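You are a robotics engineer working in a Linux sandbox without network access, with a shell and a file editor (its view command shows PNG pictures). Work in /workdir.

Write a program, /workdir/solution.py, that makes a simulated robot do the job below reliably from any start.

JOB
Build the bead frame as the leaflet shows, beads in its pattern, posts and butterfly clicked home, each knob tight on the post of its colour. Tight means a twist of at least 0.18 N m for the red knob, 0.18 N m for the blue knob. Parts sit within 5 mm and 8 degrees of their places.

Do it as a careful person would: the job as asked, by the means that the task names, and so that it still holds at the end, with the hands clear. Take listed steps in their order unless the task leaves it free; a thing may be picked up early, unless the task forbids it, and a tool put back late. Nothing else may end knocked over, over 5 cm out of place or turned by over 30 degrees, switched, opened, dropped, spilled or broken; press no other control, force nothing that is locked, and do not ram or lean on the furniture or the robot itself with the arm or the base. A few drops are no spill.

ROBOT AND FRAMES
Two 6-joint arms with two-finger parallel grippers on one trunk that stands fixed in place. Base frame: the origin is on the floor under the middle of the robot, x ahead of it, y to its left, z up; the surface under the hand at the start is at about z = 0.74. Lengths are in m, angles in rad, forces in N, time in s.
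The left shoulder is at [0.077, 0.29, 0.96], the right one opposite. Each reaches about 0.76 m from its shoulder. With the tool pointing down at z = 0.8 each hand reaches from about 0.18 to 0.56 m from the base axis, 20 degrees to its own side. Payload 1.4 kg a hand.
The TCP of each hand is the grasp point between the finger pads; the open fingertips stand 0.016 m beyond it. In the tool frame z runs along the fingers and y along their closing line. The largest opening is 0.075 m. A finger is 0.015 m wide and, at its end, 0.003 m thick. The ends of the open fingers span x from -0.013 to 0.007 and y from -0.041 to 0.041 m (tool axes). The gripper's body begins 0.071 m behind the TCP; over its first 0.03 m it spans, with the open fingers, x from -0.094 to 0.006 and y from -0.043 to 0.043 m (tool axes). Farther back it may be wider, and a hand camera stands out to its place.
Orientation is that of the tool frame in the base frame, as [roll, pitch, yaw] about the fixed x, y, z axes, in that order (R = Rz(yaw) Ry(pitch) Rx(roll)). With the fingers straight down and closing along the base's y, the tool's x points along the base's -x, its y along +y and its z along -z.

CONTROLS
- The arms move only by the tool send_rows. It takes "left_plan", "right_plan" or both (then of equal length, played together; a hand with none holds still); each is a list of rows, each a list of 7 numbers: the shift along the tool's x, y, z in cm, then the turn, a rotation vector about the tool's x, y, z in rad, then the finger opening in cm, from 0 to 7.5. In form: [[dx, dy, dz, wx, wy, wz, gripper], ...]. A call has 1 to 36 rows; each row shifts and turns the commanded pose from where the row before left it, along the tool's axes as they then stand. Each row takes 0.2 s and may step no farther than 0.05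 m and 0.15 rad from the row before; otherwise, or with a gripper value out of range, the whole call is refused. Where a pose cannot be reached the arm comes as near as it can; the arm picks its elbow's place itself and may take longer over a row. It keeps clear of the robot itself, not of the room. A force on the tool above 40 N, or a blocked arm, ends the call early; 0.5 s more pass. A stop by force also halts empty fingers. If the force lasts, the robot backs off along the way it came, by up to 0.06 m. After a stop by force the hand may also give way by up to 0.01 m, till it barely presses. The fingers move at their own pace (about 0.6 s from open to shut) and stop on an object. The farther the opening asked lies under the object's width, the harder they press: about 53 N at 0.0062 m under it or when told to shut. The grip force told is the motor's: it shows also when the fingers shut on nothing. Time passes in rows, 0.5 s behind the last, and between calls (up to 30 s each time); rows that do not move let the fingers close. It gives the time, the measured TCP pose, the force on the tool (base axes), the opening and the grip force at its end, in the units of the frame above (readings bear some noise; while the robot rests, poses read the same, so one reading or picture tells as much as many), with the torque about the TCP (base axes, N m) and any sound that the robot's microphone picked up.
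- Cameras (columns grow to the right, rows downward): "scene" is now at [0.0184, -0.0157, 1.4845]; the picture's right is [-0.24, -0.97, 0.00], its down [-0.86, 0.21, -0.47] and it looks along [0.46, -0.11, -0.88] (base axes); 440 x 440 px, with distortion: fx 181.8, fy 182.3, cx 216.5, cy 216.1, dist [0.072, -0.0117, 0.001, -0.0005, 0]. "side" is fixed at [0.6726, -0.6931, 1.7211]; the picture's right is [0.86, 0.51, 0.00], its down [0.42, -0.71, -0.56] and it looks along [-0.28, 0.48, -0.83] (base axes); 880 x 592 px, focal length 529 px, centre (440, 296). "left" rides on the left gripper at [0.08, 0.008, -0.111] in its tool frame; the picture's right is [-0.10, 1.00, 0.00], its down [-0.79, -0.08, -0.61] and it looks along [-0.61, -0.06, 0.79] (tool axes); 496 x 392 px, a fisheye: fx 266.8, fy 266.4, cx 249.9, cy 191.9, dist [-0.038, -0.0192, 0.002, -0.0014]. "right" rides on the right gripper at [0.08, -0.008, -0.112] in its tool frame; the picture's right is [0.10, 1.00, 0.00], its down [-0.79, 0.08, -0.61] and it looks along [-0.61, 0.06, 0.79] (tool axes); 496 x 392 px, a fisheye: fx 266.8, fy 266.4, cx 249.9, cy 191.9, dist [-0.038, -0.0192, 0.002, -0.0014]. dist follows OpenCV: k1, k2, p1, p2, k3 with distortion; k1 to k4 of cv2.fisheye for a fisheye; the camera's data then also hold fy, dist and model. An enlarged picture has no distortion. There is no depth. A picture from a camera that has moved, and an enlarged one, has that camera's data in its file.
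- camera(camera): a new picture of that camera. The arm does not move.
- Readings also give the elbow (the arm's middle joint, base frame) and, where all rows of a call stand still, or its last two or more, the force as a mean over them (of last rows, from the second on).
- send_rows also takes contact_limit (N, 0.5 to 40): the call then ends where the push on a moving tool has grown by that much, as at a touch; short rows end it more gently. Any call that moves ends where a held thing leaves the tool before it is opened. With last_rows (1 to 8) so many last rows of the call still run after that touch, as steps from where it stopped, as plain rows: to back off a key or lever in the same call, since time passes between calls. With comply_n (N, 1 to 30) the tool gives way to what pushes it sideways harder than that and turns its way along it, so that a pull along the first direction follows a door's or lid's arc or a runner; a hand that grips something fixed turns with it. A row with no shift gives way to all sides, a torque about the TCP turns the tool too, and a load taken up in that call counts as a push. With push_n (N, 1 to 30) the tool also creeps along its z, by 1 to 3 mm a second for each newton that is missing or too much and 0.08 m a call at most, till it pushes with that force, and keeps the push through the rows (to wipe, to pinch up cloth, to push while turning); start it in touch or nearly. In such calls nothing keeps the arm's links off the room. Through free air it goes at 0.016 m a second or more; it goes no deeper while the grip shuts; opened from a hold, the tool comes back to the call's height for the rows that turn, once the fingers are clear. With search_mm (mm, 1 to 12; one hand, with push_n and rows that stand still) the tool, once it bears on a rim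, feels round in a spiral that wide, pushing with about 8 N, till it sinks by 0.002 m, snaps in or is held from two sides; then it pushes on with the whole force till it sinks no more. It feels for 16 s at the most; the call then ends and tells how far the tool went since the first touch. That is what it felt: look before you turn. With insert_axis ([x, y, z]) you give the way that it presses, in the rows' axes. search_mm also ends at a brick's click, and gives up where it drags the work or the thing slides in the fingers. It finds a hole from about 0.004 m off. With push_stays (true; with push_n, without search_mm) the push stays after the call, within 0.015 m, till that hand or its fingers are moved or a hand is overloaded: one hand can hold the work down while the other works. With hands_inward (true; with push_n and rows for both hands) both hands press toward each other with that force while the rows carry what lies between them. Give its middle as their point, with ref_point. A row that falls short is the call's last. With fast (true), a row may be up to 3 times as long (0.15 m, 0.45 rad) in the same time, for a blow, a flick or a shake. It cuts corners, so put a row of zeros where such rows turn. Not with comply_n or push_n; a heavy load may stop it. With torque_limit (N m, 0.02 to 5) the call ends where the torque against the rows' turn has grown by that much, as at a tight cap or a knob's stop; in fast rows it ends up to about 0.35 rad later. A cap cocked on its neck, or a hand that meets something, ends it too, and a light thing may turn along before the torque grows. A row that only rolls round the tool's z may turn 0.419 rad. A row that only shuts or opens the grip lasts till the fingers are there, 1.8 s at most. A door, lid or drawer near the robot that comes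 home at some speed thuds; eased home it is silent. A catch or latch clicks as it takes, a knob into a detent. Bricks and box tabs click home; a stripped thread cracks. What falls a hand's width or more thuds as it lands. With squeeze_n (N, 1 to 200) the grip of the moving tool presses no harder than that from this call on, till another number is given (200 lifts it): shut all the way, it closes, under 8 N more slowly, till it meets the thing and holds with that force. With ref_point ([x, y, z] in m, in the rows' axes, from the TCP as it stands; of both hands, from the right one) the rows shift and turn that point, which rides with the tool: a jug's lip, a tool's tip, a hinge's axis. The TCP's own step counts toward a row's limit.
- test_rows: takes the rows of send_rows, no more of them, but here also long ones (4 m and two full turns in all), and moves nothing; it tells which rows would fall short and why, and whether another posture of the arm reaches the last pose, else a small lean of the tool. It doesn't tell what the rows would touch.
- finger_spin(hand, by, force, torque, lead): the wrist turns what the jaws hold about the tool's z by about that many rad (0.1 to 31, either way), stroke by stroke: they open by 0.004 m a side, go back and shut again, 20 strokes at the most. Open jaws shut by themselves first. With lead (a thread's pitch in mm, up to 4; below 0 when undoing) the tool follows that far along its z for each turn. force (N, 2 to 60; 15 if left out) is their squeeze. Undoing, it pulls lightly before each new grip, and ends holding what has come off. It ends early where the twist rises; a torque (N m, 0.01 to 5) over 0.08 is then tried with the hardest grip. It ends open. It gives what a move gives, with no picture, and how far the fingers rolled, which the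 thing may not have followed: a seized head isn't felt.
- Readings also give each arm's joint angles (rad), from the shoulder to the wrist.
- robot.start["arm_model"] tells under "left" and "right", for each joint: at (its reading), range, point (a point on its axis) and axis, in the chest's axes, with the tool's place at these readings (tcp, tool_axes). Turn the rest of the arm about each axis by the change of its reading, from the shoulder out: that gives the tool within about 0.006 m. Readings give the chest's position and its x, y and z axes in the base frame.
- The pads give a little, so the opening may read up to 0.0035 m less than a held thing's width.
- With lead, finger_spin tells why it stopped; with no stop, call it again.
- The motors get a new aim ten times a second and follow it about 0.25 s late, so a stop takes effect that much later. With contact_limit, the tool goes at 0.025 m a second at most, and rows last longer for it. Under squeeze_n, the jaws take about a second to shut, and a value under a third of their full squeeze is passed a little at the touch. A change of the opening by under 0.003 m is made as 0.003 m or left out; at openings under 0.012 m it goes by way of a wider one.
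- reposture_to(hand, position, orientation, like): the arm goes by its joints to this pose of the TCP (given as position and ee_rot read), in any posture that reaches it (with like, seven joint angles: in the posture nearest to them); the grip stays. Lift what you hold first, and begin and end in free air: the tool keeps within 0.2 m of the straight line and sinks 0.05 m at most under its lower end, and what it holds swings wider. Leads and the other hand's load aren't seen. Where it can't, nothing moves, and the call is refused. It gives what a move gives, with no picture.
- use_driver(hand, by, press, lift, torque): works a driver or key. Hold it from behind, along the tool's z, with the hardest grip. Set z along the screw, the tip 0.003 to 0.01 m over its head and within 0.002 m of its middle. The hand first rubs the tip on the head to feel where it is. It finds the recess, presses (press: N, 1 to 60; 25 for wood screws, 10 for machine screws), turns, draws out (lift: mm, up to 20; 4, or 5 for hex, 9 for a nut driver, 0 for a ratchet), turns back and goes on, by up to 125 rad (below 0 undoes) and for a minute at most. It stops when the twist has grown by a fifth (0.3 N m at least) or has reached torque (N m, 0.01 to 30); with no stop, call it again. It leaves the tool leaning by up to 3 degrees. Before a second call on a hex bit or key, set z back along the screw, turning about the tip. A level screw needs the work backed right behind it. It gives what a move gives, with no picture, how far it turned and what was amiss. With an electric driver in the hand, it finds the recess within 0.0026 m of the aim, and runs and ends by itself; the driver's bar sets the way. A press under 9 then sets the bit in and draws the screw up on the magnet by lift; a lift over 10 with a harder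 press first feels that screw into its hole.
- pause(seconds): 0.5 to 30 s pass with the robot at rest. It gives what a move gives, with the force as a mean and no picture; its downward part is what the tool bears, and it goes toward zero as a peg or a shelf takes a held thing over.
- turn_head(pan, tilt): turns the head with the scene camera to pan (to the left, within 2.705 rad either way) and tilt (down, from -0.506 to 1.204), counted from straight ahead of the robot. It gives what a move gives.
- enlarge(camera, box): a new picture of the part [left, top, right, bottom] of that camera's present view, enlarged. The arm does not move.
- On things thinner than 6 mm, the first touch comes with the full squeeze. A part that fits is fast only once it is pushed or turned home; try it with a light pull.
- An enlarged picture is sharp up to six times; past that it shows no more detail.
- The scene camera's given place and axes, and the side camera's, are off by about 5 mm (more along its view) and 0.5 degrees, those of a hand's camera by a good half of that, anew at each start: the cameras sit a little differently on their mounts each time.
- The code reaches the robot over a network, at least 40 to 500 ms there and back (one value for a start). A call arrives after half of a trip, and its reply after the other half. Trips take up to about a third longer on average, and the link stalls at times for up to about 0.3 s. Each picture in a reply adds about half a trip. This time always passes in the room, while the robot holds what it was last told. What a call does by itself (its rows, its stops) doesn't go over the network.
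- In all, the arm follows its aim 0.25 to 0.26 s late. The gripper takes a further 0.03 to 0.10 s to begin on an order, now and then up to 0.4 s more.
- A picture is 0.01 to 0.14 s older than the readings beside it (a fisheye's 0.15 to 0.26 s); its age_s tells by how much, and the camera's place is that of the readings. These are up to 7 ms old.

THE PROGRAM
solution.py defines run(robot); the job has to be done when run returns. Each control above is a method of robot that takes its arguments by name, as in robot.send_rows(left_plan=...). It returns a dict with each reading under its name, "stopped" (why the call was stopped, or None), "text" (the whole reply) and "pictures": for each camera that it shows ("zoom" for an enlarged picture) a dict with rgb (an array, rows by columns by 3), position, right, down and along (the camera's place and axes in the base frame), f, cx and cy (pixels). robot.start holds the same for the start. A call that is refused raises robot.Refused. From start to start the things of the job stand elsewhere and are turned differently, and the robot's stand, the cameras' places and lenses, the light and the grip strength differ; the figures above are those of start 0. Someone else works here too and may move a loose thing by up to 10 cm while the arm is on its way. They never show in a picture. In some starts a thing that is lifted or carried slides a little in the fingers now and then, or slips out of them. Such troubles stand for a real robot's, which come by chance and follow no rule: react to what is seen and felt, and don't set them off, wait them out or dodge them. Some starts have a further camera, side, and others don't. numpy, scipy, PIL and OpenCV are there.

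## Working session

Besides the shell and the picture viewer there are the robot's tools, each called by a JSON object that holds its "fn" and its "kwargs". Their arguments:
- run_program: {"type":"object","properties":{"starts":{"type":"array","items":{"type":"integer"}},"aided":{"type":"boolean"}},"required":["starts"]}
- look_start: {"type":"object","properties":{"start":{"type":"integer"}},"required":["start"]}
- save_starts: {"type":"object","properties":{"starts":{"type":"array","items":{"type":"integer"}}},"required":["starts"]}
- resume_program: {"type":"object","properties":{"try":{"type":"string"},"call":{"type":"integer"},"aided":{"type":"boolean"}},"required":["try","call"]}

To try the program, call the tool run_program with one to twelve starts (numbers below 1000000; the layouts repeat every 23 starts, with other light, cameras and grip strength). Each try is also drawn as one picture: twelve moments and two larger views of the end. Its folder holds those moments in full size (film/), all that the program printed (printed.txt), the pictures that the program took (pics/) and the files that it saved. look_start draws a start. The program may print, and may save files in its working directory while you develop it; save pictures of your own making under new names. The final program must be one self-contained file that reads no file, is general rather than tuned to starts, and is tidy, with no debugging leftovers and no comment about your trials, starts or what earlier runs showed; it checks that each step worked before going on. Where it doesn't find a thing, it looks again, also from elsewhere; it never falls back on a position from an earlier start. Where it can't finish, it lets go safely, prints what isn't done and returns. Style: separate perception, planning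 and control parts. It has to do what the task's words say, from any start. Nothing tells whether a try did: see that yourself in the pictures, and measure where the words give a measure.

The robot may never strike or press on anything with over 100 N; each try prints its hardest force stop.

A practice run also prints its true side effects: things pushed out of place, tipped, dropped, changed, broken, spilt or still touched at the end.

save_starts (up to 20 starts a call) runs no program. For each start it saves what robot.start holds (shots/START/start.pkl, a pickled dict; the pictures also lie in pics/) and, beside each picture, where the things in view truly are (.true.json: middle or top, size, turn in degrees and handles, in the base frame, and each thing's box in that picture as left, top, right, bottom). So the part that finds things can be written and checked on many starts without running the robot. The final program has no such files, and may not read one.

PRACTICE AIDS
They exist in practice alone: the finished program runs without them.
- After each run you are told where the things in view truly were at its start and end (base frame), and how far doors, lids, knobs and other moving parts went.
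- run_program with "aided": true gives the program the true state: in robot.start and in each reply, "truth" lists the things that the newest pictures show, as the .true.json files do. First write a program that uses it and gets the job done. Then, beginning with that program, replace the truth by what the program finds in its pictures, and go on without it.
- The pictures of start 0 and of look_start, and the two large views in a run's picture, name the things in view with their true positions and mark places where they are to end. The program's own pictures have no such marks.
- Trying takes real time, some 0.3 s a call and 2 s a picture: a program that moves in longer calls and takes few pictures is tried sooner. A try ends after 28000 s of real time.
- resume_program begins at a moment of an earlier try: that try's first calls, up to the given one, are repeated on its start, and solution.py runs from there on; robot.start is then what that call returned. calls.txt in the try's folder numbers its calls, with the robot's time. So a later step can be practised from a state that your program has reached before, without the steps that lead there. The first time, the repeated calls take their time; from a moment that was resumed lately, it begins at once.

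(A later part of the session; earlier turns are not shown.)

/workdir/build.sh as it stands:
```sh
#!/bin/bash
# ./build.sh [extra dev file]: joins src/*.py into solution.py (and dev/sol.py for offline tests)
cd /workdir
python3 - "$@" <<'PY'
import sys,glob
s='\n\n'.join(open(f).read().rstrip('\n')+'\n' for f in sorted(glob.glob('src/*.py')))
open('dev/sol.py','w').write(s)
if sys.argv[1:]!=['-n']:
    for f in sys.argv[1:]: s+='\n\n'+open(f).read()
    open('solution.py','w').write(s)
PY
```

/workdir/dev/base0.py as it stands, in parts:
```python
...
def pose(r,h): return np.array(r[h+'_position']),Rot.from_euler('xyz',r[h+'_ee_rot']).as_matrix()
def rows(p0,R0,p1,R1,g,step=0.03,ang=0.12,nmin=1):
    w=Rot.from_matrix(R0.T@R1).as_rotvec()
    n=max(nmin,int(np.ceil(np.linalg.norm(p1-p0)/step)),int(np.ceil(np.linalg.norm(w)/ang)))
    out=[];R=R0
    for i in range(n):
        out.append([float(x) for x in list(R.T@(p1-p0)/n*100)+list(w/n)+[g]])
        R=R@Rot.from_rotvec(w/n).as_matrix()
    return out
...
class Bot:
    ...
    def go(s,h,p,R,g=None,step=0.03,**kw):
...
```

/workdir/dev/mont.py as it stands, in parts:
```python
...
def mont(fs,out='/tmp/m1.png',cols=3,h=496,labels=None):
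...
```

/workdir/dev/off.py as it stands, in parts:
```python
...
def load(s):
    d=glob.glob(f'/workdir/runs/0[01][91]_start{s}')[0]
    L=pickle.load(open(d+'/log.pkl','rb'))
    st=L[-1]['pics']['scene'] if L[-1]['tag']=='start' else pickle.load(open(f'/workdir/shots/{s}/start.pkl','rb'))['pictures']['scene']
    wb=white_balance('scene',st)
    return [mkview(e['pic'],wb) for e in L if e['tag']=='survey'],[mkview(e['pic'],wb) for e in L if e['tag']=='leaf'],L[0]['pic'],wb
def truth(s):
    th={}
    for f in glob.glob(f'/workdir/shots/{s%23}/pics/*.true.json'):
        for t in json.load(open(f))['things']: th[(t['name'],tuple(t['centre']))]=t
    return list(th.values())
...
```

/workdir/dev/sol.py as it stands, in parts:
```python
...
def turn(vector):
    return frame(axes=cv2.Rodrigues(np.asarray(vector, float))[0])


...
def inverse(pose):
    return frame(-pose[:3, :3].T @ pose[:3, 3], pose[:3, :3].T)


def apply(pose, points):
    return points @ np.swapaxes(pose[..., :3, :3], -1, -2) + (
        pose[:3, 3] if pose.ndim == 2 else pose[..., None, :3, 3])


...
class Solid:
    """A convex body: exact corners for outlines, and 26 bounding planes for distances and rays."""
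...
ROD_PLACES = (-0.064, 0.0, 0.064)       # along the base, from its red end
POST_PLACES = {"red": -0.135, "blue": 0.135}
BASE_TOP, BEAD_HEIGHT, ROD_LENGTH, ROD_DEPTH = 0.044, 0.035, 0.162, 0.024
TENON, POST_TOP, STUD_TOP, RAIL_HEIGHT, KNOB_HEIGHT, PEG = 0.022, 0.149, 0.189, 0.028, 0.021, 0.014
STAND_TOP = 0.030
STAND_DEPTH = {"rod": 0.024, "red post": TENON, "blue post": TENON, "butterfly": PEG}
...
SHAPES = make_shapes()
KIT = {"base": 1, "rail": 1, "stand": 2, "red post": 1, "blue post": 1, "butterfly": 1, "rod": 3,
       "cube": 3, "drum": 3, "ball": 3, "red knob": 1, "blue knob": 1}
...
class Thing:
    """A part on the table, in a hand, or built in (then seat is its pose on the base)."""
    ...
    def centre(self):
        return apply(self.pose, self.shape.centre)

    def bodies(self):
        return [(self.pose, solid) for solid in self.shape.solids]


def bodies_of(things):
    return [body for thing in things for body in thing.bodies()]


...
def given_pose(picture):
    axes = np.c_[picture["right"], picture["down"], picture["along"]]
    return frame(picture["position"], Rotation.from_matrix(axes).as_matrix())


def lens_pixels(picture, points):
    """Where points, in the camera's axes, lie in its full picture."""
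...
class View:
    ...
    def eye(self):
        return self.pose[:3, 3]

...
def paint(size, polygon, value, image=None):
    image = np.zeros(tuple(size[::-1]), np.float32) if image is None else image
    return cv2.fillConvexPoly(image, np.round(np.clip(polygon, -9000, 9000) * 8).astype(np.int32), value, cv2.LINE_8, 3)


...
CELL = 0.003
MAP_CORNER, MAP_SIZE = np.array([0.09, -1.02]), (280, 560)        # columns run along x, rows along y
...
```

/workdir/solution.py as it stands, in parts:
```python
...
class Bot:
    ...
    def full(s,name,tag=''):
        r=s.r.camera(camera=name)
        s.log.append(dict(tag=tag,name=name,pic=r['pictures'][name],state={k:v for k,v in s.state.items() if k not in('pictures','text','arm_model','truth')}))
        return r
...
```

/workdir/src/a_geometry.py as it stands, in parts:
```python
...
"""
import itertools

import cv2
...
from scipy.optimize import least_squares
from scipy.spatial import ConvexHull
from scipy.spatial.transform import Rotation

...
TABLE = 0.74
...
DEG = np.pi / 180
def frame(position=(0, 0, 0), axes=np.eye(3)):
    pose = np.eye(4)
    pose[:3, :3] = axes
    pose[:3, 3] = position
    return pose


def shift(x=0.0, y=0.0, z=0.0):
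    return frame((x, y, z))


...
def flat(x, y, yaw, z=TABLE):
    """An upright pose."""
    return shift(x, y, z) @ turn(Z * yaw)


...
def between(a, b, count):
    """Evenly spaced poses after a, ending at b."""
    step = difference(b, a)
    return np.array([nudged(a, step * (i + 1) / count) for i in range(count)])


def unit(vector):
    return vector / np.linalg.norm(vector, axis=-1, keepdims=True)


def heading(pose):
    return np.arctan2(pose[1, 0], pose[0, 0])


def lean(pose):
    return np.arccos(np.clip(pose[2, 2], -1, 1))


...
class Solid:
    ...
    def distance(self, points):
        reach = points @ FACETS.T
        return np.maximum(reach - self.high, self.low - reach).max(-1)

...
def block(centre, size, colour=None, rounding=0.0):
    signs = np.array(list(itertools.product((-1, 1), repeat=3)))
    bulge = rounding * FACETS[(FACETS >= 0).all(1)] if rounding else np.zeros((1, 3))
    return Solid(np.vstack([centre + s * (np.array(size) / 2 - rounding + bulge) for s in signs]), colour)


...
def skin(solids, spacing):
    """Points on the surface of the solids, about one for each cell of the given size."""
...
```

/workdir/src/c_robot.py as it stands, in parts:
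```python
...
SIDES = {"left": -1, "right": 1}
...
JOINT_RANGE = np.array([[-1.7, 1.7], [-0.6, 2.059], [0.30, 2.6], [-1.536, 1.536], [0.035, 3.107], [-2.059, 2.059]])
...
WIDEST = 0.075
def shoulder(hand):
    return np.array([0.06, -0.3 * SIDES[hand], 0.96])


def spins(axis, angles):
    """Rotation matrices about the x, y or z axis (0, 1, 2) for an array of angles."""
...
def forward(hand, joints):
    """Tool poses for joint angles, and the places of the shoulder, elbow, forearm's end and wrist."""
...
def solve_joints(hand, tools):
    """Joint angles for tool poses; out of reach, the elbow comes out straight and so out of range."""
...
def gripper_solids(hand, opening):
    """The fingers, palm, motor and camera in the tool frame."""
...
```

View /tmp/m1.png

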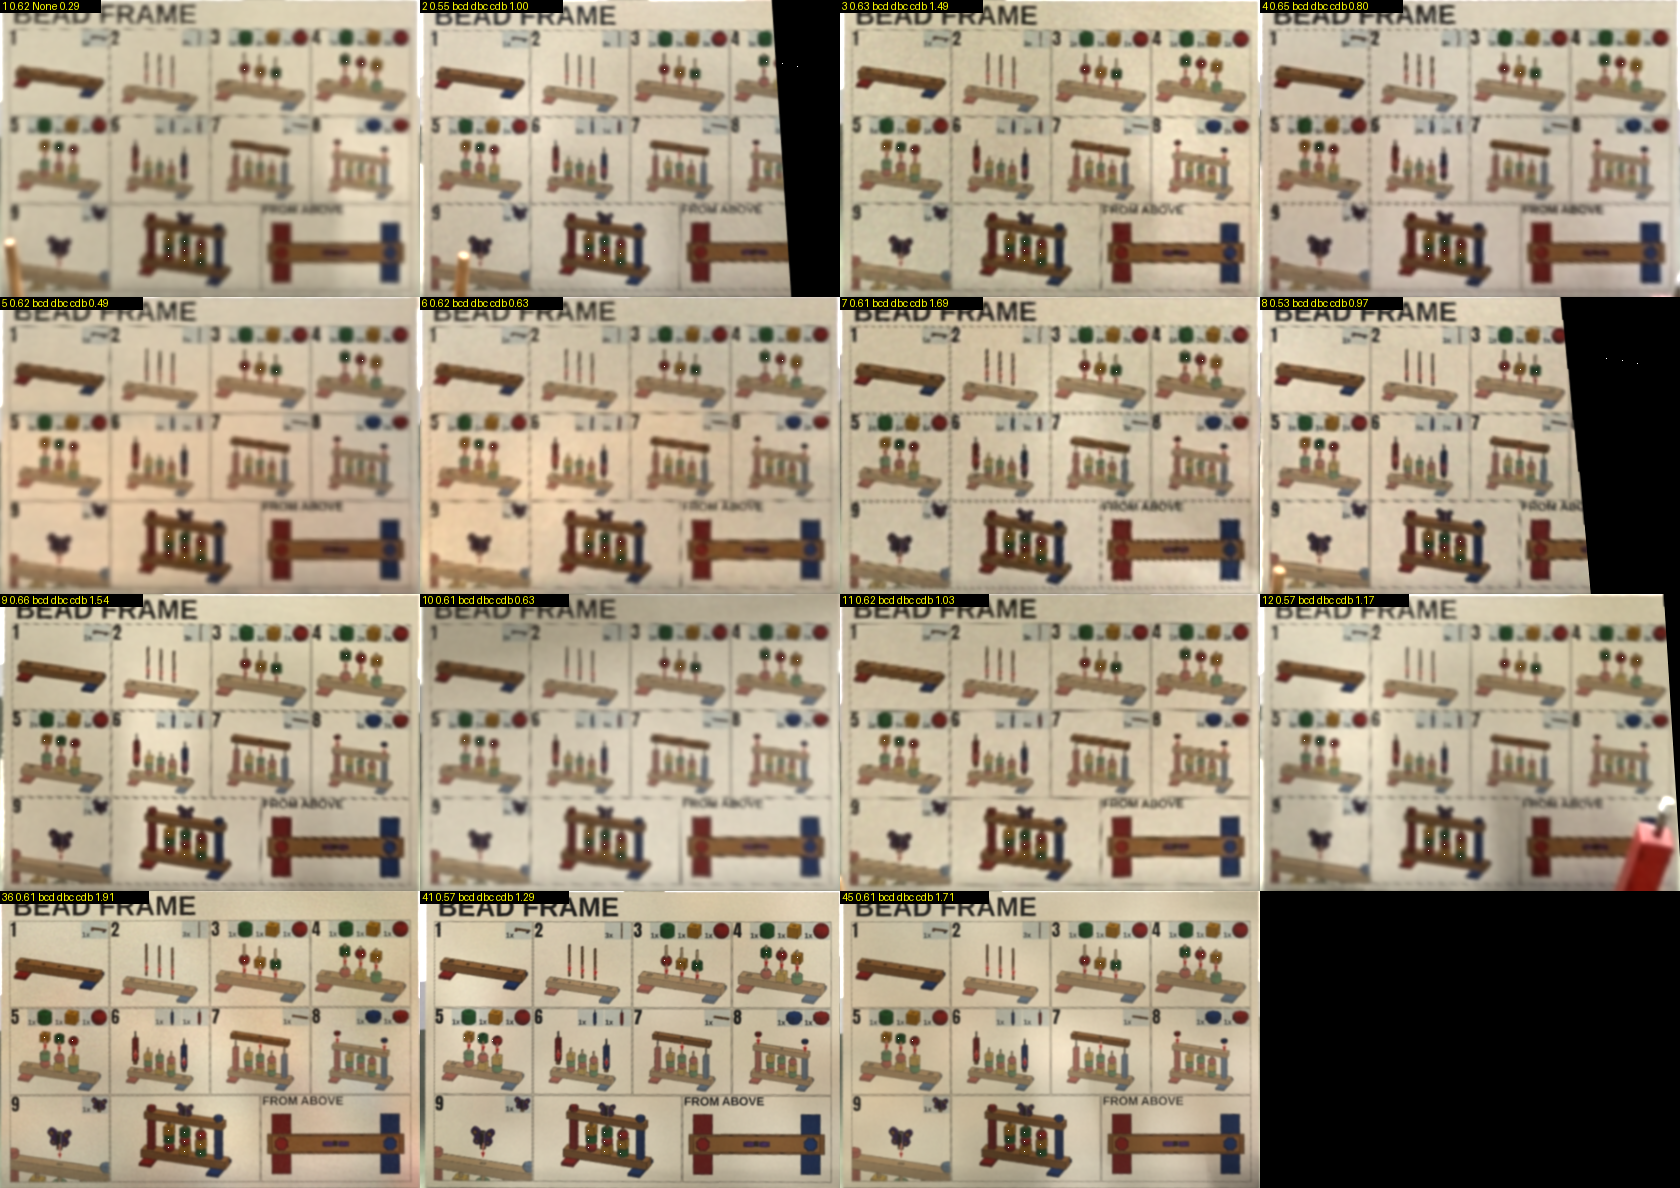

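```bash
cd /workdir
cd dev; cat > t6.py <<'EOF'
from off import *
st=pickle.load(open('/workdir/shots/0/start.pkl','rb'))['pictures']
ims=[]
for n in('scene','side'):
    p=st[n];C=given_pose(p);im=cv2.resize(np.clip(p['rgb']*1.6,0,255).astype(np.uint8),None,fx=2,fy=2)
    def px(P):
        Q=apply(inverse(C),P)
        return (lens_pixels(p,Q) if n=='scene' else Q[:,:2]/Q[:,2:]*p['f']+[p['cx'],p['cy']])*2
    for z,col in((0.89,(255,0,0)),):
        for x in(-0.2,-0.1,0,0.1):
            cv2.polylines(im,[px(np.c_[np.full(30,x),np.linspace(-.4,.4,30),np.full(30,z)]).astype(np.int32)],False,col)
        for y in(-.4,-.3,0,.3,.4):
            cv2.polylines(im,[px(np.c_[np.linspace(-.2,.1,30),np.full(30,y),np.full(30,z)]).astype(np.int32)],False,col)
    ims.append(im[380:880] if n=='scene' else np.ascontiguousarray(im[100:850,250:1150]))
mont(ims,cols=2,h=560)
EOF
python3 t6.py
```

```text
(no output)
```

View /tmp/m1.png

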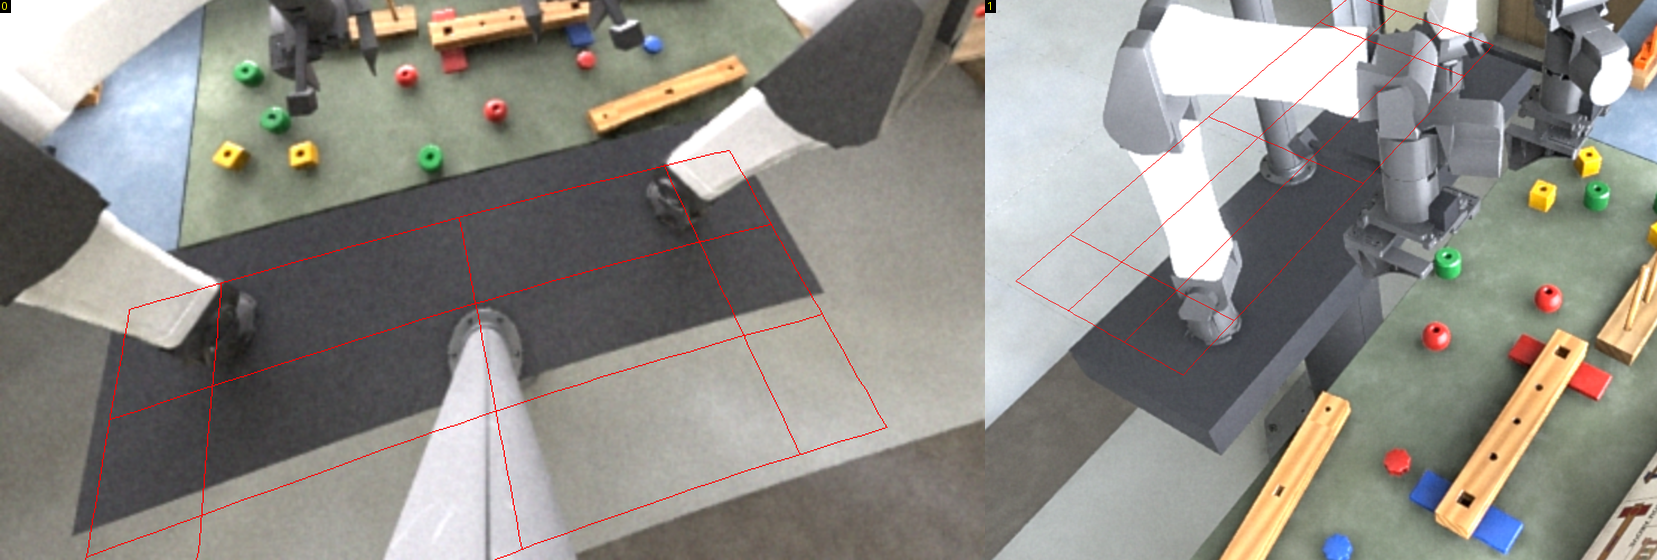

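```bash
cd /workdir; cat >> src/c_robot.py <<'EOF'


def trunk_bodies(hand):
    """The platform, the head's pole and this arm's own root."""
    solids = [block((0.03, 0, 0.86), (0.24, 0.85, 0.07)), block((-0.02, 0, 1.2), (0.08, 0.08, 0.7)),
              block(shoulder(hand), (0.10, 0.10, 0.14))]
    return [(np.eye(4), solid) for solid in solids]
EOF
cat > src/f_planning.py <<'EOF'
# ======================================================================================
# Planning: clearances, paths, grasps, and where to put things.
# ======================================================================================

FAR = 0.025                              # clearances are not told beyond this
ROOMY, TIGHT = 0.013, 0.0015             # clearance in free moves, and the least next to a part
SPARE = 0.009                            # between an open finger and the part it is about to take
JOINT_LEVERS = np.array([0.45, 0.45, 0.35, 0.22, 0.16, 0.12])
FINGER_SKIN = np.vstack([skin(gripper_solids("left", 0)[2:3], 0.006), skin(gripper_solids("left", 0)[3:4], 0.010)])
HAND_SKIN = {hand: np.vstack([skin(gripper_solids(hand, 0)[4:6], 0.013), skin(gripper_solids(hand, 0)[6:], 0.008)])
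             for hand in SIDES}
TRUNK = {hand: trunk_bodies(hand) for hand in SIDES}


def slack(joints):
    """How far the nearest joint is from the end of its range."""
    return np.minimum(joints - JOINT_RANGE[:, 0], JOINT_RANGE[:, 1] - joints).min(-1)


def strain(joints):
    """A cost for postures near the ends of the joints' ranges; infinite beyond them."""
    margin = slack(joints)
    return np.where(margin > 0.06, 3 * np.clip(1 - margin / 0.3, 0, 1) ** 2, np.inf)


def raised(poses, height):
    return shift(z=height) @ poses


class Room:
    """What one arm has to keep clear of, with its fingers so far open and perhaps a load (thing, pose in the tool)."""

    def __init__(self, hand, things, opening, load=None):
        self.hand = hand
        finger = FINGER_SKIN + Y * opening / 2
        self.points = np.vstack([finger, finger * (1, -1, 1), HAND_SKIN[hand]]
                                + ([apply(load[1], load[0].shape.skin)] if load else []))
        self.bodies = bodies_of(things) + TRUNK[hand]
        boxes = np.array([apply(pose, solid.bounds) for pose, solid in self.bodies])
        self.low, self.high = boxes.min(1) - FAR, boxes.max(1) + FAR

    def clearance(self, joints):
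        """The distance to the nearest obstacle for each posture."""
        tools, (_, elbow, end, wrist) = forward(self.hand, joints)
        links = np.stack([elbow + (end - elbow) * t for t in (0.3, 0.5, 0.7, 0.85, 1)] + [(end + wrist) / 2, wrist], 1)
        least = np.full(len(joints), FAR)
        for points, radius in ((apply(tools, self.points), 0.0), (links, 0.045)):
            low, high = points.min(1) - radius, points.max(1) + radius
            least = np.minimum(least, low[:, 2] - TABLE)
            close = ((low[None] < self.high[:, None]) & (high[None] > self.low[:, None])).all(-1)
            for i in np.flatnonzero(close.any(1)):
                (pose, solid), rows = self.bodies[i], np.flatnonzero(close[i])
                some = points[rows]
                row, column = np.nonzero(((some > self.low[i] - radius) & (some < self.high[i] + radius)).all(-1))
                np.minimum.at(least, rows[row], solid.distance(apply(inverse(pose), some[row, column])) - radius)
        return least

    def clearance_at(self, tools):
        """The same for tool poses; negative where one is out of reach."""
        joints = solve_joints(self.hand, np.reshape(tools, (-1, 4, 4)))
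        return np.where(slack(joints) > 0.05, self.clearance(joints), -1)

    def way_out(self, tool, least=0.03, ways=None):
        """The end of a straight move from a tight place into the open, or None."""
        back = -tool[:3, 2]
        steps = np.r_[0, 0.006, np.arange(0.012, 0.14, 0.012)]
        for way in ways or (back, Z, unit(back + Z), unit(back + tool[:3, 0]), tool[:3, 0]):
            tools = np.array([frame(way * step) @ tool for step in steps])
            clear = self.clearance_at(tools[:7])
            if not (clear[-1] > ROOMY and least <= steps[6]) and clear[1:].min() > 0:
                clear = np.r_[clear, self.clearance_at(tools[7:])]
            passable = np.cumprod(clear >= min(clear[0] - 0.0005, 0.003)) > 0
            free = np.flatnonzero(passable & (clear > ROOMY) & (steps[:len(clear)] >= least))
            if len(free):
                return tools[free[0]]
        return None

    def path(self, start, goal, margin=ROOMY):
        """Postures that lead from start to goal through the open, or None."""
        ends = self.clearance(np.array([start, goal])) - 0.001

        def free(joints):
            allowed = np.full(len(joints), margin)
            for end, clear in zip((start, goal), ends):
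                allowed = np.minimum(allowed, clear + 0.15 * np.linalg.norm((joints - end) * JOINT_LEVERS, axis=1))
            return self.clearance(joints) >= allowed

        def passable(a, b):
            joints = np.linspace(a, b, int(np.linalg.norm((a - b) * JOINT_LEVERS) / 0.010) + 2)
            return free(joints[2::5]).all() and free(joints).all() if len(joints) > 2 else True

        if passable(start, goal):
            return np.array([start, goal])
        random = np.random.default_rng(0)
        nodes, verdicts = np.array([start, goal]), {(0, 1): False}
        for scatter in (0.15, 0.25, 0.35, 0.5, 0.7):
            more = start + (goal - start) * np.clip(random.uniform(-0.2, 1.2, (90, 1)), 0, 1)
            more = more + random.normal(size=more.shape) * scatter * (0.7, 1, 1, 1, 0.5, 1)
            more = more[slack(more) > 0.1]
            nodes = np.vstack([nodes, more[self.clearance(more) > margin + 0.005]]) if len(more) else nodes
            lengths = np.linalg.norm((nodes[:, None] - nodes) * JOINT_LEVERS, axis=2) + 0.02
            for _ in range(70):
                for (i, j), good in verdicts.items():
                    lengths[i, j] = lengths[j, i] = lengths[i, j] * good
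                before = dijkstra(lengths, indices=0, return_predecessors=True)[1]
                if before[1] < 0:
                    break
                route = [1]
                while route[0] != 0:
                    route.insert(0, before[route[0]])
                for edge in (tuple(sorted(pair)) for pair in zip(route, route[1:])):
                    if edge not in verdicts:
                        verdicts[edge] = passable(nodes[edge[0]], nodes[edge[1]])
                    if not verdicts[edge]:
                        break
                else:
                    return nodes[route]
        return None


@functools.lru_cache
def grasps_of(kind):
    """All ways to hold a part: the tool's poses in its frame, the widths between the pads, and costs."""
    poses, widths, costs = [], [], []
    angles = np.arange(0, 360, 5) * DEG
    for (point, axis, width, cost), sign in itertools.product(SHAPES[kind].pinches, (1, -1)):
        down = -Z if abs(axis[2]) < 0.5 else X
        axes = np.c_[np.cross(sign * axis, down), sign * axis, down] @ spins(1, angles)
        for short, extra in ((0, 0), (0.005, 0.4), (0.009, 1.5), (0.0125, 3)):
            poses += [frame(point - short * a[:, 2], a) for a in axes]
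            widths += [width] * len(axes)
            costs += [cost + extra] * len(axes)
    return np.array(poses), np.array(widths), np.array(costs)


def slant_cost(tools):
    slant = np.arccos(np.clip(-tools[..., 2, 2], -1, 1))
    return np.where(slant < 70 * DEG, slant ** 2, np.inf)


class Goal:
    """Where a part is to go: its equal end poses, how far above them it comes in, and how far it may slide down."""

    def __init__(self, poses, rise, slide=0.0, upright_tool=False, costs=None):
        self.poses, self.rise, self.slide, self.upright_tool = np.array(poses), rise, slide, upright_tool
        self.costs = np.zeros(len(poses)) if costs is None else np.array(costs)


class Transfer:
    """A plan to take a thing with one hand and bring it to one of a goal's poses."""

    def __init__(self, cost, hand, thing, grasp, width, end):
        self.cost, self.hand, self.thing, self.grasp, self.width, self.end = cost, hand, thing, grasp, width, end


def opening_for(width, spare=SPARE):
    return min(WIDEST, width + 2 * spare)


def lift_height(thing):
    """How far a thing must rise to come free of the table, or of the stand it is in."""
    in_stand = thing.kind in STAND_DEPTH and lean(thing.pose) < 0.5
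    return STAND_DEPTH[thing.kind] + 0.016 if in_stand else 0.024


def tightness(clearance):
    return 3 * max(0, 1 - clearance / 0.008) ** 2 if clearance > TIGHT else np.inf


class Planner:
    """Chooses hand and grasp for one thing among the others."""

    def __init__(self, thing, others):
        self.thing, self.others = thing, others
        self.grasps, self.widths, self.costs = grasps_of(thing.kind)
        self.taking, self.placing = {}, {}

    def taking_cost(self, hand, index):
        """The cost of the tightness around a grasp where the thing is now."""
        if (hand, index) not in self.taking:
            tool, width = self.thing.pose @ self.grasps[index], self.widths[index]
            room = Room(hand, self.others + [self.thing], opening_for(width))
            cost = tightness(room.clearance_at(tool)[0] + (0.002 if width > 0.058 else 0))
            if cost < np.inf:
                lifted = between(tool, raised(tool, lift_height(self.thing)), 2)
                if Room(hand, self.others, width).clearance_at(lifted).min() < TIGHT or room.way_out(tool) is None:
                    cost = np.inf
            self.taking[hand, index] = cost
        return self.taking[hand, index]

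    def descent(self, hand, grasp, width, end, goal):
        """The cost of bringing the thing down to an end pose, and how far above it the hand has to let go."""
        tool = end @ grasp
        key = (hand, width, goal.rise) + tuple(np.round(tool[:3].ravel(), 4) + 0.0)
        if key not in self.placing:
            heights = np.linspace(goal.rise + 0.008, 0, int(goal.rise / 0.008) + 2)
            room = Room(hand, self.others, opening_for(width, 0.005))
            clear = room.clearance_at(np.array([raised(tool, h) for h in heights]))
            limits = np.where(heights <= goal.slide, 0.005, TIGHT) if goal.slide else TIGHT
            count = int(np.cumprod(clear > limits).sum())
            cost, above = np.inf, heights[max(count - 1, 0)]
            if count and above <= goal.slide:
                placed = Thing(self.thing.kind, end)
                if Room(hand, self.others + [placed], opening_for(width, 0.005)).way_out(raised(tool, above), 0.01) is not None:
                    cost = tightness(clear[:count].min()) + 25 * above
            self.placing[key] = cost, above
        return self.placing[key]

    def end_costs(self, hand, grasps, goal):
        """The costs of posture for each grasp (rows) at each of the goal's poses (columns)."""
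        tools = goal.poses[None] @ grasps[:, None]
        costs = slant_cost(tools) + goal.costs
        if goal.upright_tool:
            costs[-tools[..., 2, 2] < np.cos(3 * DEG)] = np.inf
        some = np.isfinite(costs)
        costs[some] += np.maximum(*(strain(solve_joints(hand, raised(tools[some], h))) for h in (goal.slide, goal.rise + 0.012)))
        return costs

    def transfer(self, goal, hands=SIDES, effort=250):
        """The best direct way to bring the thing to the goal, or None."""
        options = []
        tools = self.thing.pose @ self.grasps
        for hand in hands:
            costs = self.costs + slant_cost(tools)
            usable = np.flatnonzero(np.isfinite(costs) & (tools[:, 2, 3] + 0.016 * tools[:, 2, 2] > TABLE + TIGHT))
            costs[usable] += np.maximum(*(strain(solve_joints(hand, raised(tools[usable], h))) for h in (0, lift_height(self.thing))))
            usable = usable[np.isfinite(costs[usable])]
            totals = costs[usable, None] + self.end_costs(hand, self.grasps[usable], goal)
            options += [(totals[i, j], hand, usable[i], j) for i, j in zip(*np.nonzero(np.isfinite(totals)))]
        best, spent = None, len(self.taking) + len(self.placing)
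        for cost, hand, index, j in sorted(options):
            work = len(self.taking) + len(self.placing) - spent
            if best and (cost + 25 * max(0, goal.slide - 0.04) > best.cost - 0.1 or work > effort / 3) or work > effort:
                break
            cost += self.taking_cost(hand, index)
            if cost < (best.cost if best else np.inf):
                cost += self.descent(hand, self.grasps[index], self.widths[index], goal.poses[j], goal)[0]
                if cost < (best.cost if best else np.inf):
                    best = Transfer(cost, hand, self.thing, self.grasps[index], self.widths[index], goal.poses[j])
        return best

    def best_end(self, hand, grasp, width, goal):
        """The goal's pose that suits a thing already held by this grasp, or None."""
        costs = self.end_costs(hand, grasp[None], goal)[0]
        for j in np.argsort(costs)[:12]:
            costs[j] += self.descent(hand, grasp, width, goal.poses[j], goal)[0] if costs[j] < np.inf else 0
        j = min(np.argsort(costs)[:12], key=lambda j: costs[j] + self.descent(hand, grasp, width, goal.poses[j], goal)[0])
        return goal.poses[j] if np.isfinite(costs[j] + self.descent(hand, grasp, width, goal.poses[j], goal)[0]) else None
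EOF
python3 - <<'EOF'
s=open('/workdir/src/a_geometry.py').read()
s=s.replace("import itertools\n","import functools\nimport itertools\n").replace("from scipy.spatial import ConvexHull\n","from scipy.sparse.csgraph import dijkstra\nfrom scipy.spatial import ConvexHull\n")
open('/workdir/src/a_geometry.py','w').write(s)
s=open('/workdir/src/f_planning.py').read()
a=s.index("        costs = self.end_costs(hand, grasp[None], goal)[0]")
s=s[:a]+'''        costs = self.end_costs(hand, grasp[None], goal)[0]
        totals = [(costs[j] + self.descent(hand, grasp, width, goal.poses[j], goal)[0], j)
                  for j in np.argsort(costs)[:16] if costs[j] < np.inf]
        return goal.poses[min(totals)[1]] if totals and min(totals)[0] < np.inf else None
'''
open('/workdir/src/f_planning.py','w').write(s)
EOF
./build.sh -n; cd dev; cat > scenes.py <<'EOF'
from off import *
NAMES={'frame base':'base','wooden rod':'rod','ball bead':'ball','cube bead':'cube','drum bead':'drum','top rail':'rail','red post':'red post','red knob':'red knob'}
def scene(s):
    """things of layout s from the truth, plus leaflet/table/blue knob from the survey"""
    found,table,pat=pickle.load(open(f'/tmp/scene{s}.pkl','rb'))
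    T=[Thing(k,p) for k,p in found if k in('leaflet','blue knob')]
    for t in truth(s):
        T.append(Thing(NAMES[t['name']],flat(*t['centre'][:2],t['yaw']*DEG,t['foot_top_z'][0])))
    rods=[t for t in T if t.kind=='rod']
    if len(rods)==3:
        c=np.mean([r.pose[:3,3] for r in rods],0);d=rods[0].pose[:3,3]-rods[1].pose[:3,3]
        T.append(Thing('stand',flat(c[0],c[1],np.arctan2(d[1],d[0]))))
    for p in [t for t in T if t.kind=='red post']:
        S=flat(*p.pose[:2,3],heading(p.pose))@shift(0.08)
        T+=[Thing('stand',S),Thing('blue post',S@shift(-0.018,0,0.008)),Thing('butterfly',S@shift(0.06,0,STAND_TOP-PEG))]
    for k,n in KIT.items():
        if sum(t.kind==k for t in T)<n:
            T=[t for t in T if t.kind!=k]+[Thing(kk,p) for kk,p in found if kk==k]
    return T,table
EOF
python3 t4.py 1 2 3 4 5 6 7 8 9 10 11 12 2>&1 | grep -v "^('"|cut -c1-260; python3 t4.py 23 36 37 38 39 40 41 42 43 44 45 | grep -c '?'
```

```text
/workdir/dev/sol.py:918: RuntimeWarning: Mean of empty slice.
  paper = around[around.sum(1) > np.percentile(around.sum(1), 80)].mean(0) + 1
numpy/_core/_methods.py:136: RuntimeWarning: invalid value encountered in divide
  ret = um.true_divide(
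1 [ 0.24 -0.7   0.49] [ 0.69 -0.04] -1 0.62 None 0.29  base:90 rail:94 stand:65,55 red p:81 blue :89 butte:? rod:85,93,68 cube:98,88,88 drum:100,78? ball:102,102,95 red k:88 blue :90 6
2 [ 0.2 -0.9  0.3] [ 0.63 -0.26] 1 0.55 bcd dbc cdb 1.0  base:87 rail:103 stand:94,99 red p:90 blue :73 butte:51 rod:100,94,52 cube:102,95,90 drum:92,90,82 ball:105,105,102 red k:85 blue :83 6
3 [ 0.24 -0.61  0.59] [ 0.65 -0.07] -2 0.63 bcd dbc cdb 1.49  base:82 rail:99 stand:81,74 red p:96 blue :95 butte:? rod:100,91,83 cube:105,102,98 drum:95,95,92 ball:105,105,102 red k:70 blue :82 6
4 [ 0.23 -0.67  0.53] [ 0.66 -0.16] 8 0.65 bcd dbc cdb 0.8  base:89 rail:103 stand:85,88 red p:90 blue :94 butte:54 rod:97,97,95 cube:95,90,78 drum:100,98? ball:105,102,95 red k:78 blue :75 6
5 [ 0.23 -0.75  0.45] [ 0.68 -0.15] -4 0.62 bcd dbc cdb 0.49  base:88 rail:102 stand:77? red p:93 blue :? butte:? rod:100,97,89 cube:95,95,59 drum:90,88,85 ball:105,105,90 red k:80 blue :65 6
6 [ 0.24 -0.67  0.55] [ 0.64 -0.02] -4 0.62 bcd dbc cdb 0.63  base:89 rail:102 stand:72,56 red p:91 blue :94 butte:? rod:81,93,57 cube:105,100,100 drum:88,85,85 ball:105,105,100 red k:75 blue :75 5
7 [ 0.19 -0.71  0.5 ] [ 0.62 -0.08] 9 0.61 bcd dbc cdb 1.69  base:97 rail:101 stand:85,78 red p:85 blue :92 butte:? rod:85,82,74 cube:98,95,95 drum:98,98,85 ball:105,105,105 red k:60 blue :65 5
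8 [ 0.2  -0.94  0.25] [ 0.57 -0.34] 0 0.53 bcd dbc cdb 0.97  base:87 rail:? stand:93,79 red p:94 blue :91 butte:68 rod:79,76? cube:102,90,85 drum:105,82,78 ball:105,105,105 red k:82 blue :82 8
9 [ 0.24 -0.75  0.44] [ 0.64 -0.2 ] 4 0.66 bcd dbc cdb 1.54  base:94 rail:101 stand:98,85 red p:93 blue :92 butte:65 rod:97,94,95 cube:98,95,88 drum:95,95,85 ball:105,105,102 red k:87 blue :78 5
10 [ 0.2  -0.76  0.44] [ 0.64 -0.2 ] -2 0.61 bcd dbc cdb 0.63  base:96 rail:97 stand:90,64 red p:83 blue :95 butte:? rod:93,91,80 cube:95,95,95 drum:95,88,82 ball:105,105,105 red k:? blue :85 4
11 [ 0.24 -0.69  0.5 ] [0.68 0.01] -7 0.62 bcd dbc cdb 1.03  base:94 rail:63 stand:87,83 red p:98 blue :93 butte:? rod:79,75,63 cube:102,88,82 drum:82,80,55 ball:105,105,105 red k:86 blue :75 5
12 [ 0.24 -0.82  0.38] [ 0.65 -0.28] 3 0.57 bcd dbc cdb 1.17  base:89 rail:103 stand:82,53 red p:94 blue :93 butte:50 rod:95,95,72 cube:102,98,95 drum:100,95,85 ball:102,102,82 red k:78 blue :83 5
4
```

```bash
cd /workdir; cat >> src/f_planning.py <<'EOF'


HOVER = 0.004                            # a part waits this far above the place where it first touches
RAIL_SEAT = BASE_TOP - TENON + POST_TOP
ROD_TOP = BASE_TOP - ROD_DEPTH + ROD_LENGTH
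KNOB_REACH = 0.355                       # from the shoulder, for a hand that points straight down on a knob


class Step:
    """One part to build in: its seat on the base, and how far it goes down from its first touch."""

    def __init__(self, kind, x, z, depth, slide=0.0):
        self.kind, self.seat, self.depth, self.slide = kind, shift(x, 0, z), depth, slide

    def goal(self, base):
        return Goal(base @ self.seat @ SHAPES[self.kind].twins, self.depth + HOVER, self.slide, "knob" in self.kind)


def building_steps(pattern):
    """The leaflet's steps in their order."""
    steps = [Step("rod", x, BASE_TOP - ROD_DEPTH, ROD_DEPTH) for x in ROD_PLACES]
    for layer, kinds in enumerate(pattern):
        z = BASE_TOP + layer * BEAD_HEIGHT
        steps += [Step(kind, x, z, ROD_TOP - z, ROD_TOP - z - 0.025) for kind, x in zip(kinds, ROD_PLACES)]
    steps += [Step(colour + " post", x, BASE_TOP - TENON, TENON) for colour, x in POST_PLACES.items()]
    steps += [Step("rail", 0, RAIL_SEAT, STUD_TOP - POST_TOP)]
    steps += [Step(colour + " knob", x, RAIL_SEAT + RAIL_HEIGHT, STUD_TOP - POST_TOP - RAIL_HEIGHT)
              for colour, x in POST_PLACES.items()]
    return steps + [Step("butterfly", 0, RAIL_SEAT + RAIL_HEIGHT - PEG, PEG)]


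def reaches(points):
    """The level distances of points from the left and the right shoulder."""
    return np.stack([np.linalg.norm(np.asarray(points)[..., :2] - shoulder(hand)[:2], axis=-1) for hand in SIDES], -1)


def room_between(thing, pose, others):
    """For each of the others, the level distance of its lower part from the thing at this pose."""
    points = apply(pose, thing.shape.skin[::3])
    points[:, 2] = TABLE + 0.008
    return np.array([min(solid.distance(apply(inverse(place), points) * (1, 1, 1)).min()
                         for place, solid in footprints(other)) for other in others])


def footprints(thing):
    """The thing's solids, stretched down to the table."""
    for pose, solid in thing.bodies():
        corners = apply(pose, solid.corners)
        level = flat(0, 0, heading(pose))
        corners = apply(inverse(level), corners)
        yield level, Solid(np.vstack([corners * (1, 1, 0) - Z * 0.05, corners * (1, 1, 0) + Z * 0.05]))


class Floor:
    """A map of how far each cell of the table is from each thing, and from the table's edge."""

    def __init__(self, things, table):
        self.things, self.table = things, table
        self.distances = [self.distance_map(thing) for thing in things]

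    @staticmethod
    def cells(points):
        return (points[..., :2] - MAP_CORNER) / CELL

    def distance_map(self, thing):
        free = np.ones(MAP_SIZE[::-1], np.float32)
        for pose, solid in thing.bodies():
            hull = cv2.convexHull(self.cells(apply(pose, solid.corners)).astype(np.float32))
            paint(MAP_SIZE, hull[:, 0], 0, free)
        return cv2.distanceTransform(free.astype(np.uint8), cv2.DIST_L2, 5) * CELL

    def room(self, shape, poses):
        """For each pose of the shape: its distance from each thing, and from the table's edge."""
        level = shape.skin[np.unique(np.round(apply(poses[0], shape.skin)[:, :2] / 0.012), axis=0, return_index=True)[1]]
        points = apply(poses, level)[..., :2]
        column, row = np.moveaxis(np.clip(np.round(self.cells(points)).astype(int), 0, np.array(MAP_SIZE) - 1), -1, 0)
        edge = np.minimum(points - self.table[0], self.table[1] - points).min((1, 2))
        return np.array([distance[row, column].min(1) for distance in self.distances]).T, edge


def building_sites(base, things, table):
    """Poses for the base from which the arms can do every step, the best first, each with the things in its way."""
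    others = [thing for thing in things if thing is not base]
    poses = np.array([flat(x, y, yaw * DEG) for yaw in (90, 75, 105, 60, 120) for x in np.arange(0.28, 0.401, 0.01)
                      for y in np.arange(-0.34, 0.341, 0.015)])
    poses = poses @ turn(Z * np.pi * (base.pose[1, 0] < 0))
    room, edge = Floor(others, table).room(base.shape, poses)
    fixed = np.array([thing.kind in ("stand", "leaflet") or thing.kind in STAND_DEPTH for thing in others])
    in_way = room < np.where(fixed, 0.015, 0.022)
    posts = reaches(apply(poses, np.outer(list(POST_PLACES.values()), X)))
    rods = reaches(apply(poses, np.outer(ROD_PLACES, X))).max(1)
    costs = in_way.sum(1) + 2 * np.abs(poses[:, 0, 0]) + 30 * np.clip(posts.min(2).max(1) - 0.325, 0, 1)
    costs += 40 * np.clip(0.035 - edge, 0, 1) + 40 * np.clip(0.05 - room[:, fixed].min(1), 0, 1)
    for thing in others:
        taking = reaches(thing.centre)
        placing = posts.max(1) if "post" in thing.kind else rods
        if thing.kind not in ("stand", "leaflet") and "knob" not in thing.kind:
            effort = 5 * np.clip(taking - 0.55, 0, 1) + 5 * np.clip(placing - 0.42, 0, 1)
            costs += np.minimum(np.where((taking < 0.68) & (placing < 0.60), effort, np.inf).min(1), 1.5 + 3 * (thing.kind in STAND_DEPTH))
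    costs[(edge < 0.012) | (in_way & fixed).any(1) | (posts.min(2).max(1) > KNOB_REACH) | (posts.min((1, 2)) < 0.22)] = np.inf
    return [(poses[i], [thing for thing, hit in zip(others, in_way[i]) if hit]) for i in np.argsort(costs) if costs[i] < np.inf]


def stopover(thing, others, table, goal, keep_clear=()):
    """A transfer to a free place on the table from which the thing can go on to the goal, or at least nearer to that."""
    shape, planner = thing.shape, Planner(thing, others)
    floor = Floor(others + list(keep_clear), table)
    places = np.array([(x, y) for x in np.arange(0.22, 0.62, 0.02) for y in np.arange(-0.8, 0.6, 0.02)])
    tall = np.array([apply(other.pose, other.shape.corners)[:, 2].max() > TABLE + 0.06 or other in keep_clear
                     for other in floor.things])
    target = reaches(goal.poses[0, :3, 3])
    onward = (np.abs(reaches(places) - 0.34) * 8 + 10 * np.clip(target - (KNOB_REACH if goal.upright_tool else 0.47), 0, 1) * (
        10 if goal.upright_tool else 1)).min(1)
    giving = (8 * np.clip(reaches(places) - 0.42, 0, 1) + 100 * (reaches(places) > 0.66) + 20 * np.clip(
        reaches(thing.centre) - max(0.6, reaches(thing.centre).min()), 0, 1)).min(1)
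    fallback = None
    for rest in sorted(shape.rests, key=lean):
        round_ = lean(rest) < 0.1 and shape.order > 4
        yaws = np.arange(0, 360 / shape.order if lean(rest) < 0.1 else 360, 30) * DEG
        options = []
        for yaw in yaws[:1] if round_ else yaws:
            poses = np.array([shift(*place) for place in places]) @ flat(0, 0, yaw) @ rest
            room, edge = floor.room(shape, poses)
            costs = onward + giving + np.linalg.norm(places - thing.centre[:2], axis=1)
            costs += 60 * np.clip(np.where(tall, 0.075, 0.04) - room, 0, 1).max(1) + 50 * np.clip(0.06 - edge, 0, 1)
            costs[(room < np.where(tall, 0.03, 0.02)).any(1) | (edge < 0.015)] = np.inf
            for _ in range(8):
                options.append((costs.min(), poses[np.argmin(costs)]))
                costs[np.linalg.norm(places - places[np.argmin(costs)], axis=1) < 0.05] = np.inf
        for cost, pose in sorted(options, key=lambda option: option[0])[:16]:
            plan = cost < 50 and planner.transfer(Goal(pose @ shape.twins, 0.02), effort=80)
            if plan and Planner(Thing(thing.kind, pose), others + list(keep_clear)).transfer(goal, effort=80):
                return plan
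            fallback = fallback or plan
    return fallback or None
EOF
python3 - <<'EOF'
s=open('/workdir/src/f_planning.py').read()
a=s.index('def room_between');b=s.index('class Floor')
open('/workdir/src/f_planning.py','w').write(s[:a]+s[b:])
EOF
./build.sh -n; cd dev; cat > dry.py <<'EOF'
from scenes import *
import sol
PAT=[['ball','cube','drum'],['drum','ball','cube'],['cube','drum','ball']]
def desc(p):
    t0=p.thing.pose@p.grasp
    return f"{p.hand[0].upper()}{np.degrees(np.arccos(-t0[2,2])):.0f}"
def dry(s):
    T,table=scene(s);t0=time.time();out=[]
    miss=[k for k,n in KIT.items() if sum(t.kind==k for t in T)<n]
    base=[t for t in T if t.kind=='base'][0]
    oth=lambda t:[o for o in T if o is not t]
    sites=building_sites(base,T,table)
    if not sites: print(s,'NO SITE');return
    site,way=sites[0];steps=building_steps(PAT)
    out.append(f"site({site[0,3]:.2f},{site[1,3]:.2f},{heading(site)/DEG:.0f})")
    for t in way:
        goal=[st for st in steps if st.kind==t.kind][0].goal(site)
        p=stopover(t,oth(t),table,goal,[Thing('base',site)])
        if not p: out.append('NOCLEAR '+t.kind);continue
        t.pose=p.end;out.append(f'~{t.kind}:{desc(p)}({p.end[0,3]:.2f},{p.end[1,3]:.2f})')
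    p=Planner(base,oth(base)).transfer(Goal([site],0.02))
    out.append('base:'+(desc(p) if p else 'FAIL'));base.pose=site
    for st in steps:
        goal=st.goal(site)
        for k in range(3):
            loose=[t for t in T if t.kind==st.kind and t.seat is None]
            if not loose: break
            plans=[(Planner(t,oth(t))) for t in loose];plans=[(pl.transfer(goal),pl) for pl in plans];plans=[x for x in plans if x[0]]
            if plans:
                p,pl=min(plans,key=lambda x:x[0].cost);ab=pl.descent(p.hand,p.grasp,p.width,p.end,goal)[1]
                out.append(f"{st.kind.split()[-1][:4]}:{desc(p)}"+(f'^{ab*100:.0f}' if ab else ''));p.thing.pose=p.end;p.thing.seat=st.seat;break
            for t in sorted(loose,key=lambda t:reaches(t.centre).min()):
                p=stopover(t,oth(t),table,goal)
                if p: break
            if not p:
                out.append(f'FAIL {st.kind} {t.centre[:2].round(2)} r={reaches(t.centre).min():.3f}');t.pose=goal.poses[0];t.seat=st.seat;break
            t.pose=p.end;out.append(f'~{t.kind}:{desc(p)}({p.end[0,3]:.2f},{p.end[1,3]:.2f})')
    print(s,miss or '',' '.join(out),f'{time.time()-t0:.0f}s',flush=True)
if __name__=='__main__':
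    print(len(FINGER_SKIN),len(HAND_SKIN['left']))
    for s in map(int,sys.argv[1:]): dry(s)
EOF
timeout 500 python3 dry.py 0 1 8
```

```text
207 342
0  site(0.30,0.02,-90) ~ball:R0(0.36,-0.54) base:R0 rod:L15 rod:L15 rod:L20 ball:R15^6 cube:L5^6 drum:L10^6 drum:L0^5 ball:L25^2 cube:L15^2 cube:L0 FAIL drum [0.23 0.03] r=0.316 ball:R5^3 post:R20 post:R15 rail:R20 ~red knob:R0(0.42,-0.04) knob:L0 knob:R0 butt:R20 13s
1  site(0.33,0.04,90) ~cube:R0(0.40,-0.30) ~cube:L0(0.40,0.40) ~drum:R0(0.32,-0.34) base:R5 rod:L20 rod:L25 rod:L20 ball:L15^6 cube:L10^6 drum:L5^7 drum:R10^2 ball:L10^2 cube:L5^2 cube:R5 FAIL drum [0.76 0.27] r=0.699 ball:L5 post:R35 post:R30 rail:R20 knob:R0 ~blue knob:R0(0.44,-0.02) knob:L0 butt:R25 5s
8  site(0.31,-0.34,90) base:R10 rod:R5 rod:R10 rod:R15 ball:R15^1 cube:R0^6 drum:L45^4 drum:R0^2 ball:R0^6 cube:R0^2 cube:R40^3 drum:R0^2 ball:R5 post:R25 post:R35 rail:R5 ~red knob:R10(0.42,-0.32) knob:R0 knob:R0 FAIL butterfly [ 0.47 -0.79] r=0.634 5s
```

```bash
cd /workdir; python3 - <<'EOF'
s=open('/workdir/src/f_planning.py').read()
s=s.replace('''    room, edge = Floor(others, table).room(base.shape, poses)
''','''    floor = Floor(others, table)
    room, edge = floor.room(base.shape, poses)
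''')
s=s.replace('''    in_way = room < np.where(fixed, 0.015, 0.022)
''','''    in_way = (room < np.where(fixed, 0.015, 0.020)) | (floor.room(SHAPES["rail"], poses)[0] < 0.06) & ~fixed
''')
open('/workdir/src/f_planning.py','w').write(s)
EOF
./build.sh -n; cd dev; sed -i 's/print(s,miss or .., .*/print(s,miss or "",out[0],"moves",sum(o[0]=="~" for o in out),[o for o in out if "FAIL" in o or "NOCL" in o],f"{time.time()-t0:.0f}s",flush=True)/' dry.py; python3 - <<'EOF'
s=open('dry.py').read()
a=s.index("    print(s,miss or");b=s.index("if __name__")
s=s[:a]+'''    if os.environ.get('V'): print(' '.join(out))
    print(s,miss or '',out[0],'moves',sum(o[0]=='~' for o in out),[o for o in out if 'FAIL' in o or 'NOCL' in o],f'{time.time()-t0:.0f}s',flush=True)
'''+s[b:]
open('dry.py','w').write(s)
EOF
(python3 dry.py 0 1 2 3 4 5 6 7 8 9 10 11 > /tmp/d1.txt 2>&1 &  python3 dry.py 12 13 14 15 16 17 18 19 20 21 22 > /tmp/d2.txt 2>&1; wait); cat /tmp/d1.txt /tmp/d2.txt
```

```text
207 342
0  site(0.28,0.01,-90) moves 3 [] 10s
1  site(0.33,0.02,90) moves 4 ['FAIL drum [0.76 0.27] r=0.699'] 6s
2  site(0.37,-0.29,-90) moves 1 [] 4s
3  site(0.34,0.05,90) moves 6 [] 12s
4  site(0.32,-0.01,90) moves 4 [] 9s
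5  site(0.32,0.02,-90) moves 4 [] 11s
6  site(0.33,-0.05,-90) moves 3 [] 7s
7  site(0.35,-0.34,-105) moves 5 [] 12s
8  site(0.33,-0.34,90) moves 1 ['FAIL butterfly [ 0.47 -0.79] r=0.634'] 6s
9  site(0.33,0.01,-90) moves 5 ['FAIL cube [0.75 0.15] r=0.710'] 15s
10  site(0.29,-0.33,-90) moves 2 [] 5s
11  site(0.33,0.04,-90) moves 5 ['FAIL red knob [ 0.77 -0.42] r=0.719'] 12s
207 342
12  site(0.33,0.02,90) moves 4 [] 8s
13  site(0.34,0.05,-90) moves 5 [] 11s
14  site(0.34,0.05,-90) moves 8 [] 13s
15  site(0.32,0.04,90) moves 5 ['FAIL blue knob [ 0.75 -0.4 ] r=0.693'] 13s
16  site(0.33,0.04,-90) moves 5 [] 10s
17  site(0.33,-0.04,-90) moves 4 [] 8s
18  site(0.30,0.02,-90) moves 5 [] 13s
19  site(0.33,-0.01,-90) moves 6 [] 12s
20  site(0.32,0.01,-90) moves 5 [] 7s
21  site(0.33,0.07,90) moves 5 [] 15s
22  site(0.33,0.05,-90) moves 4 [] 9s
```

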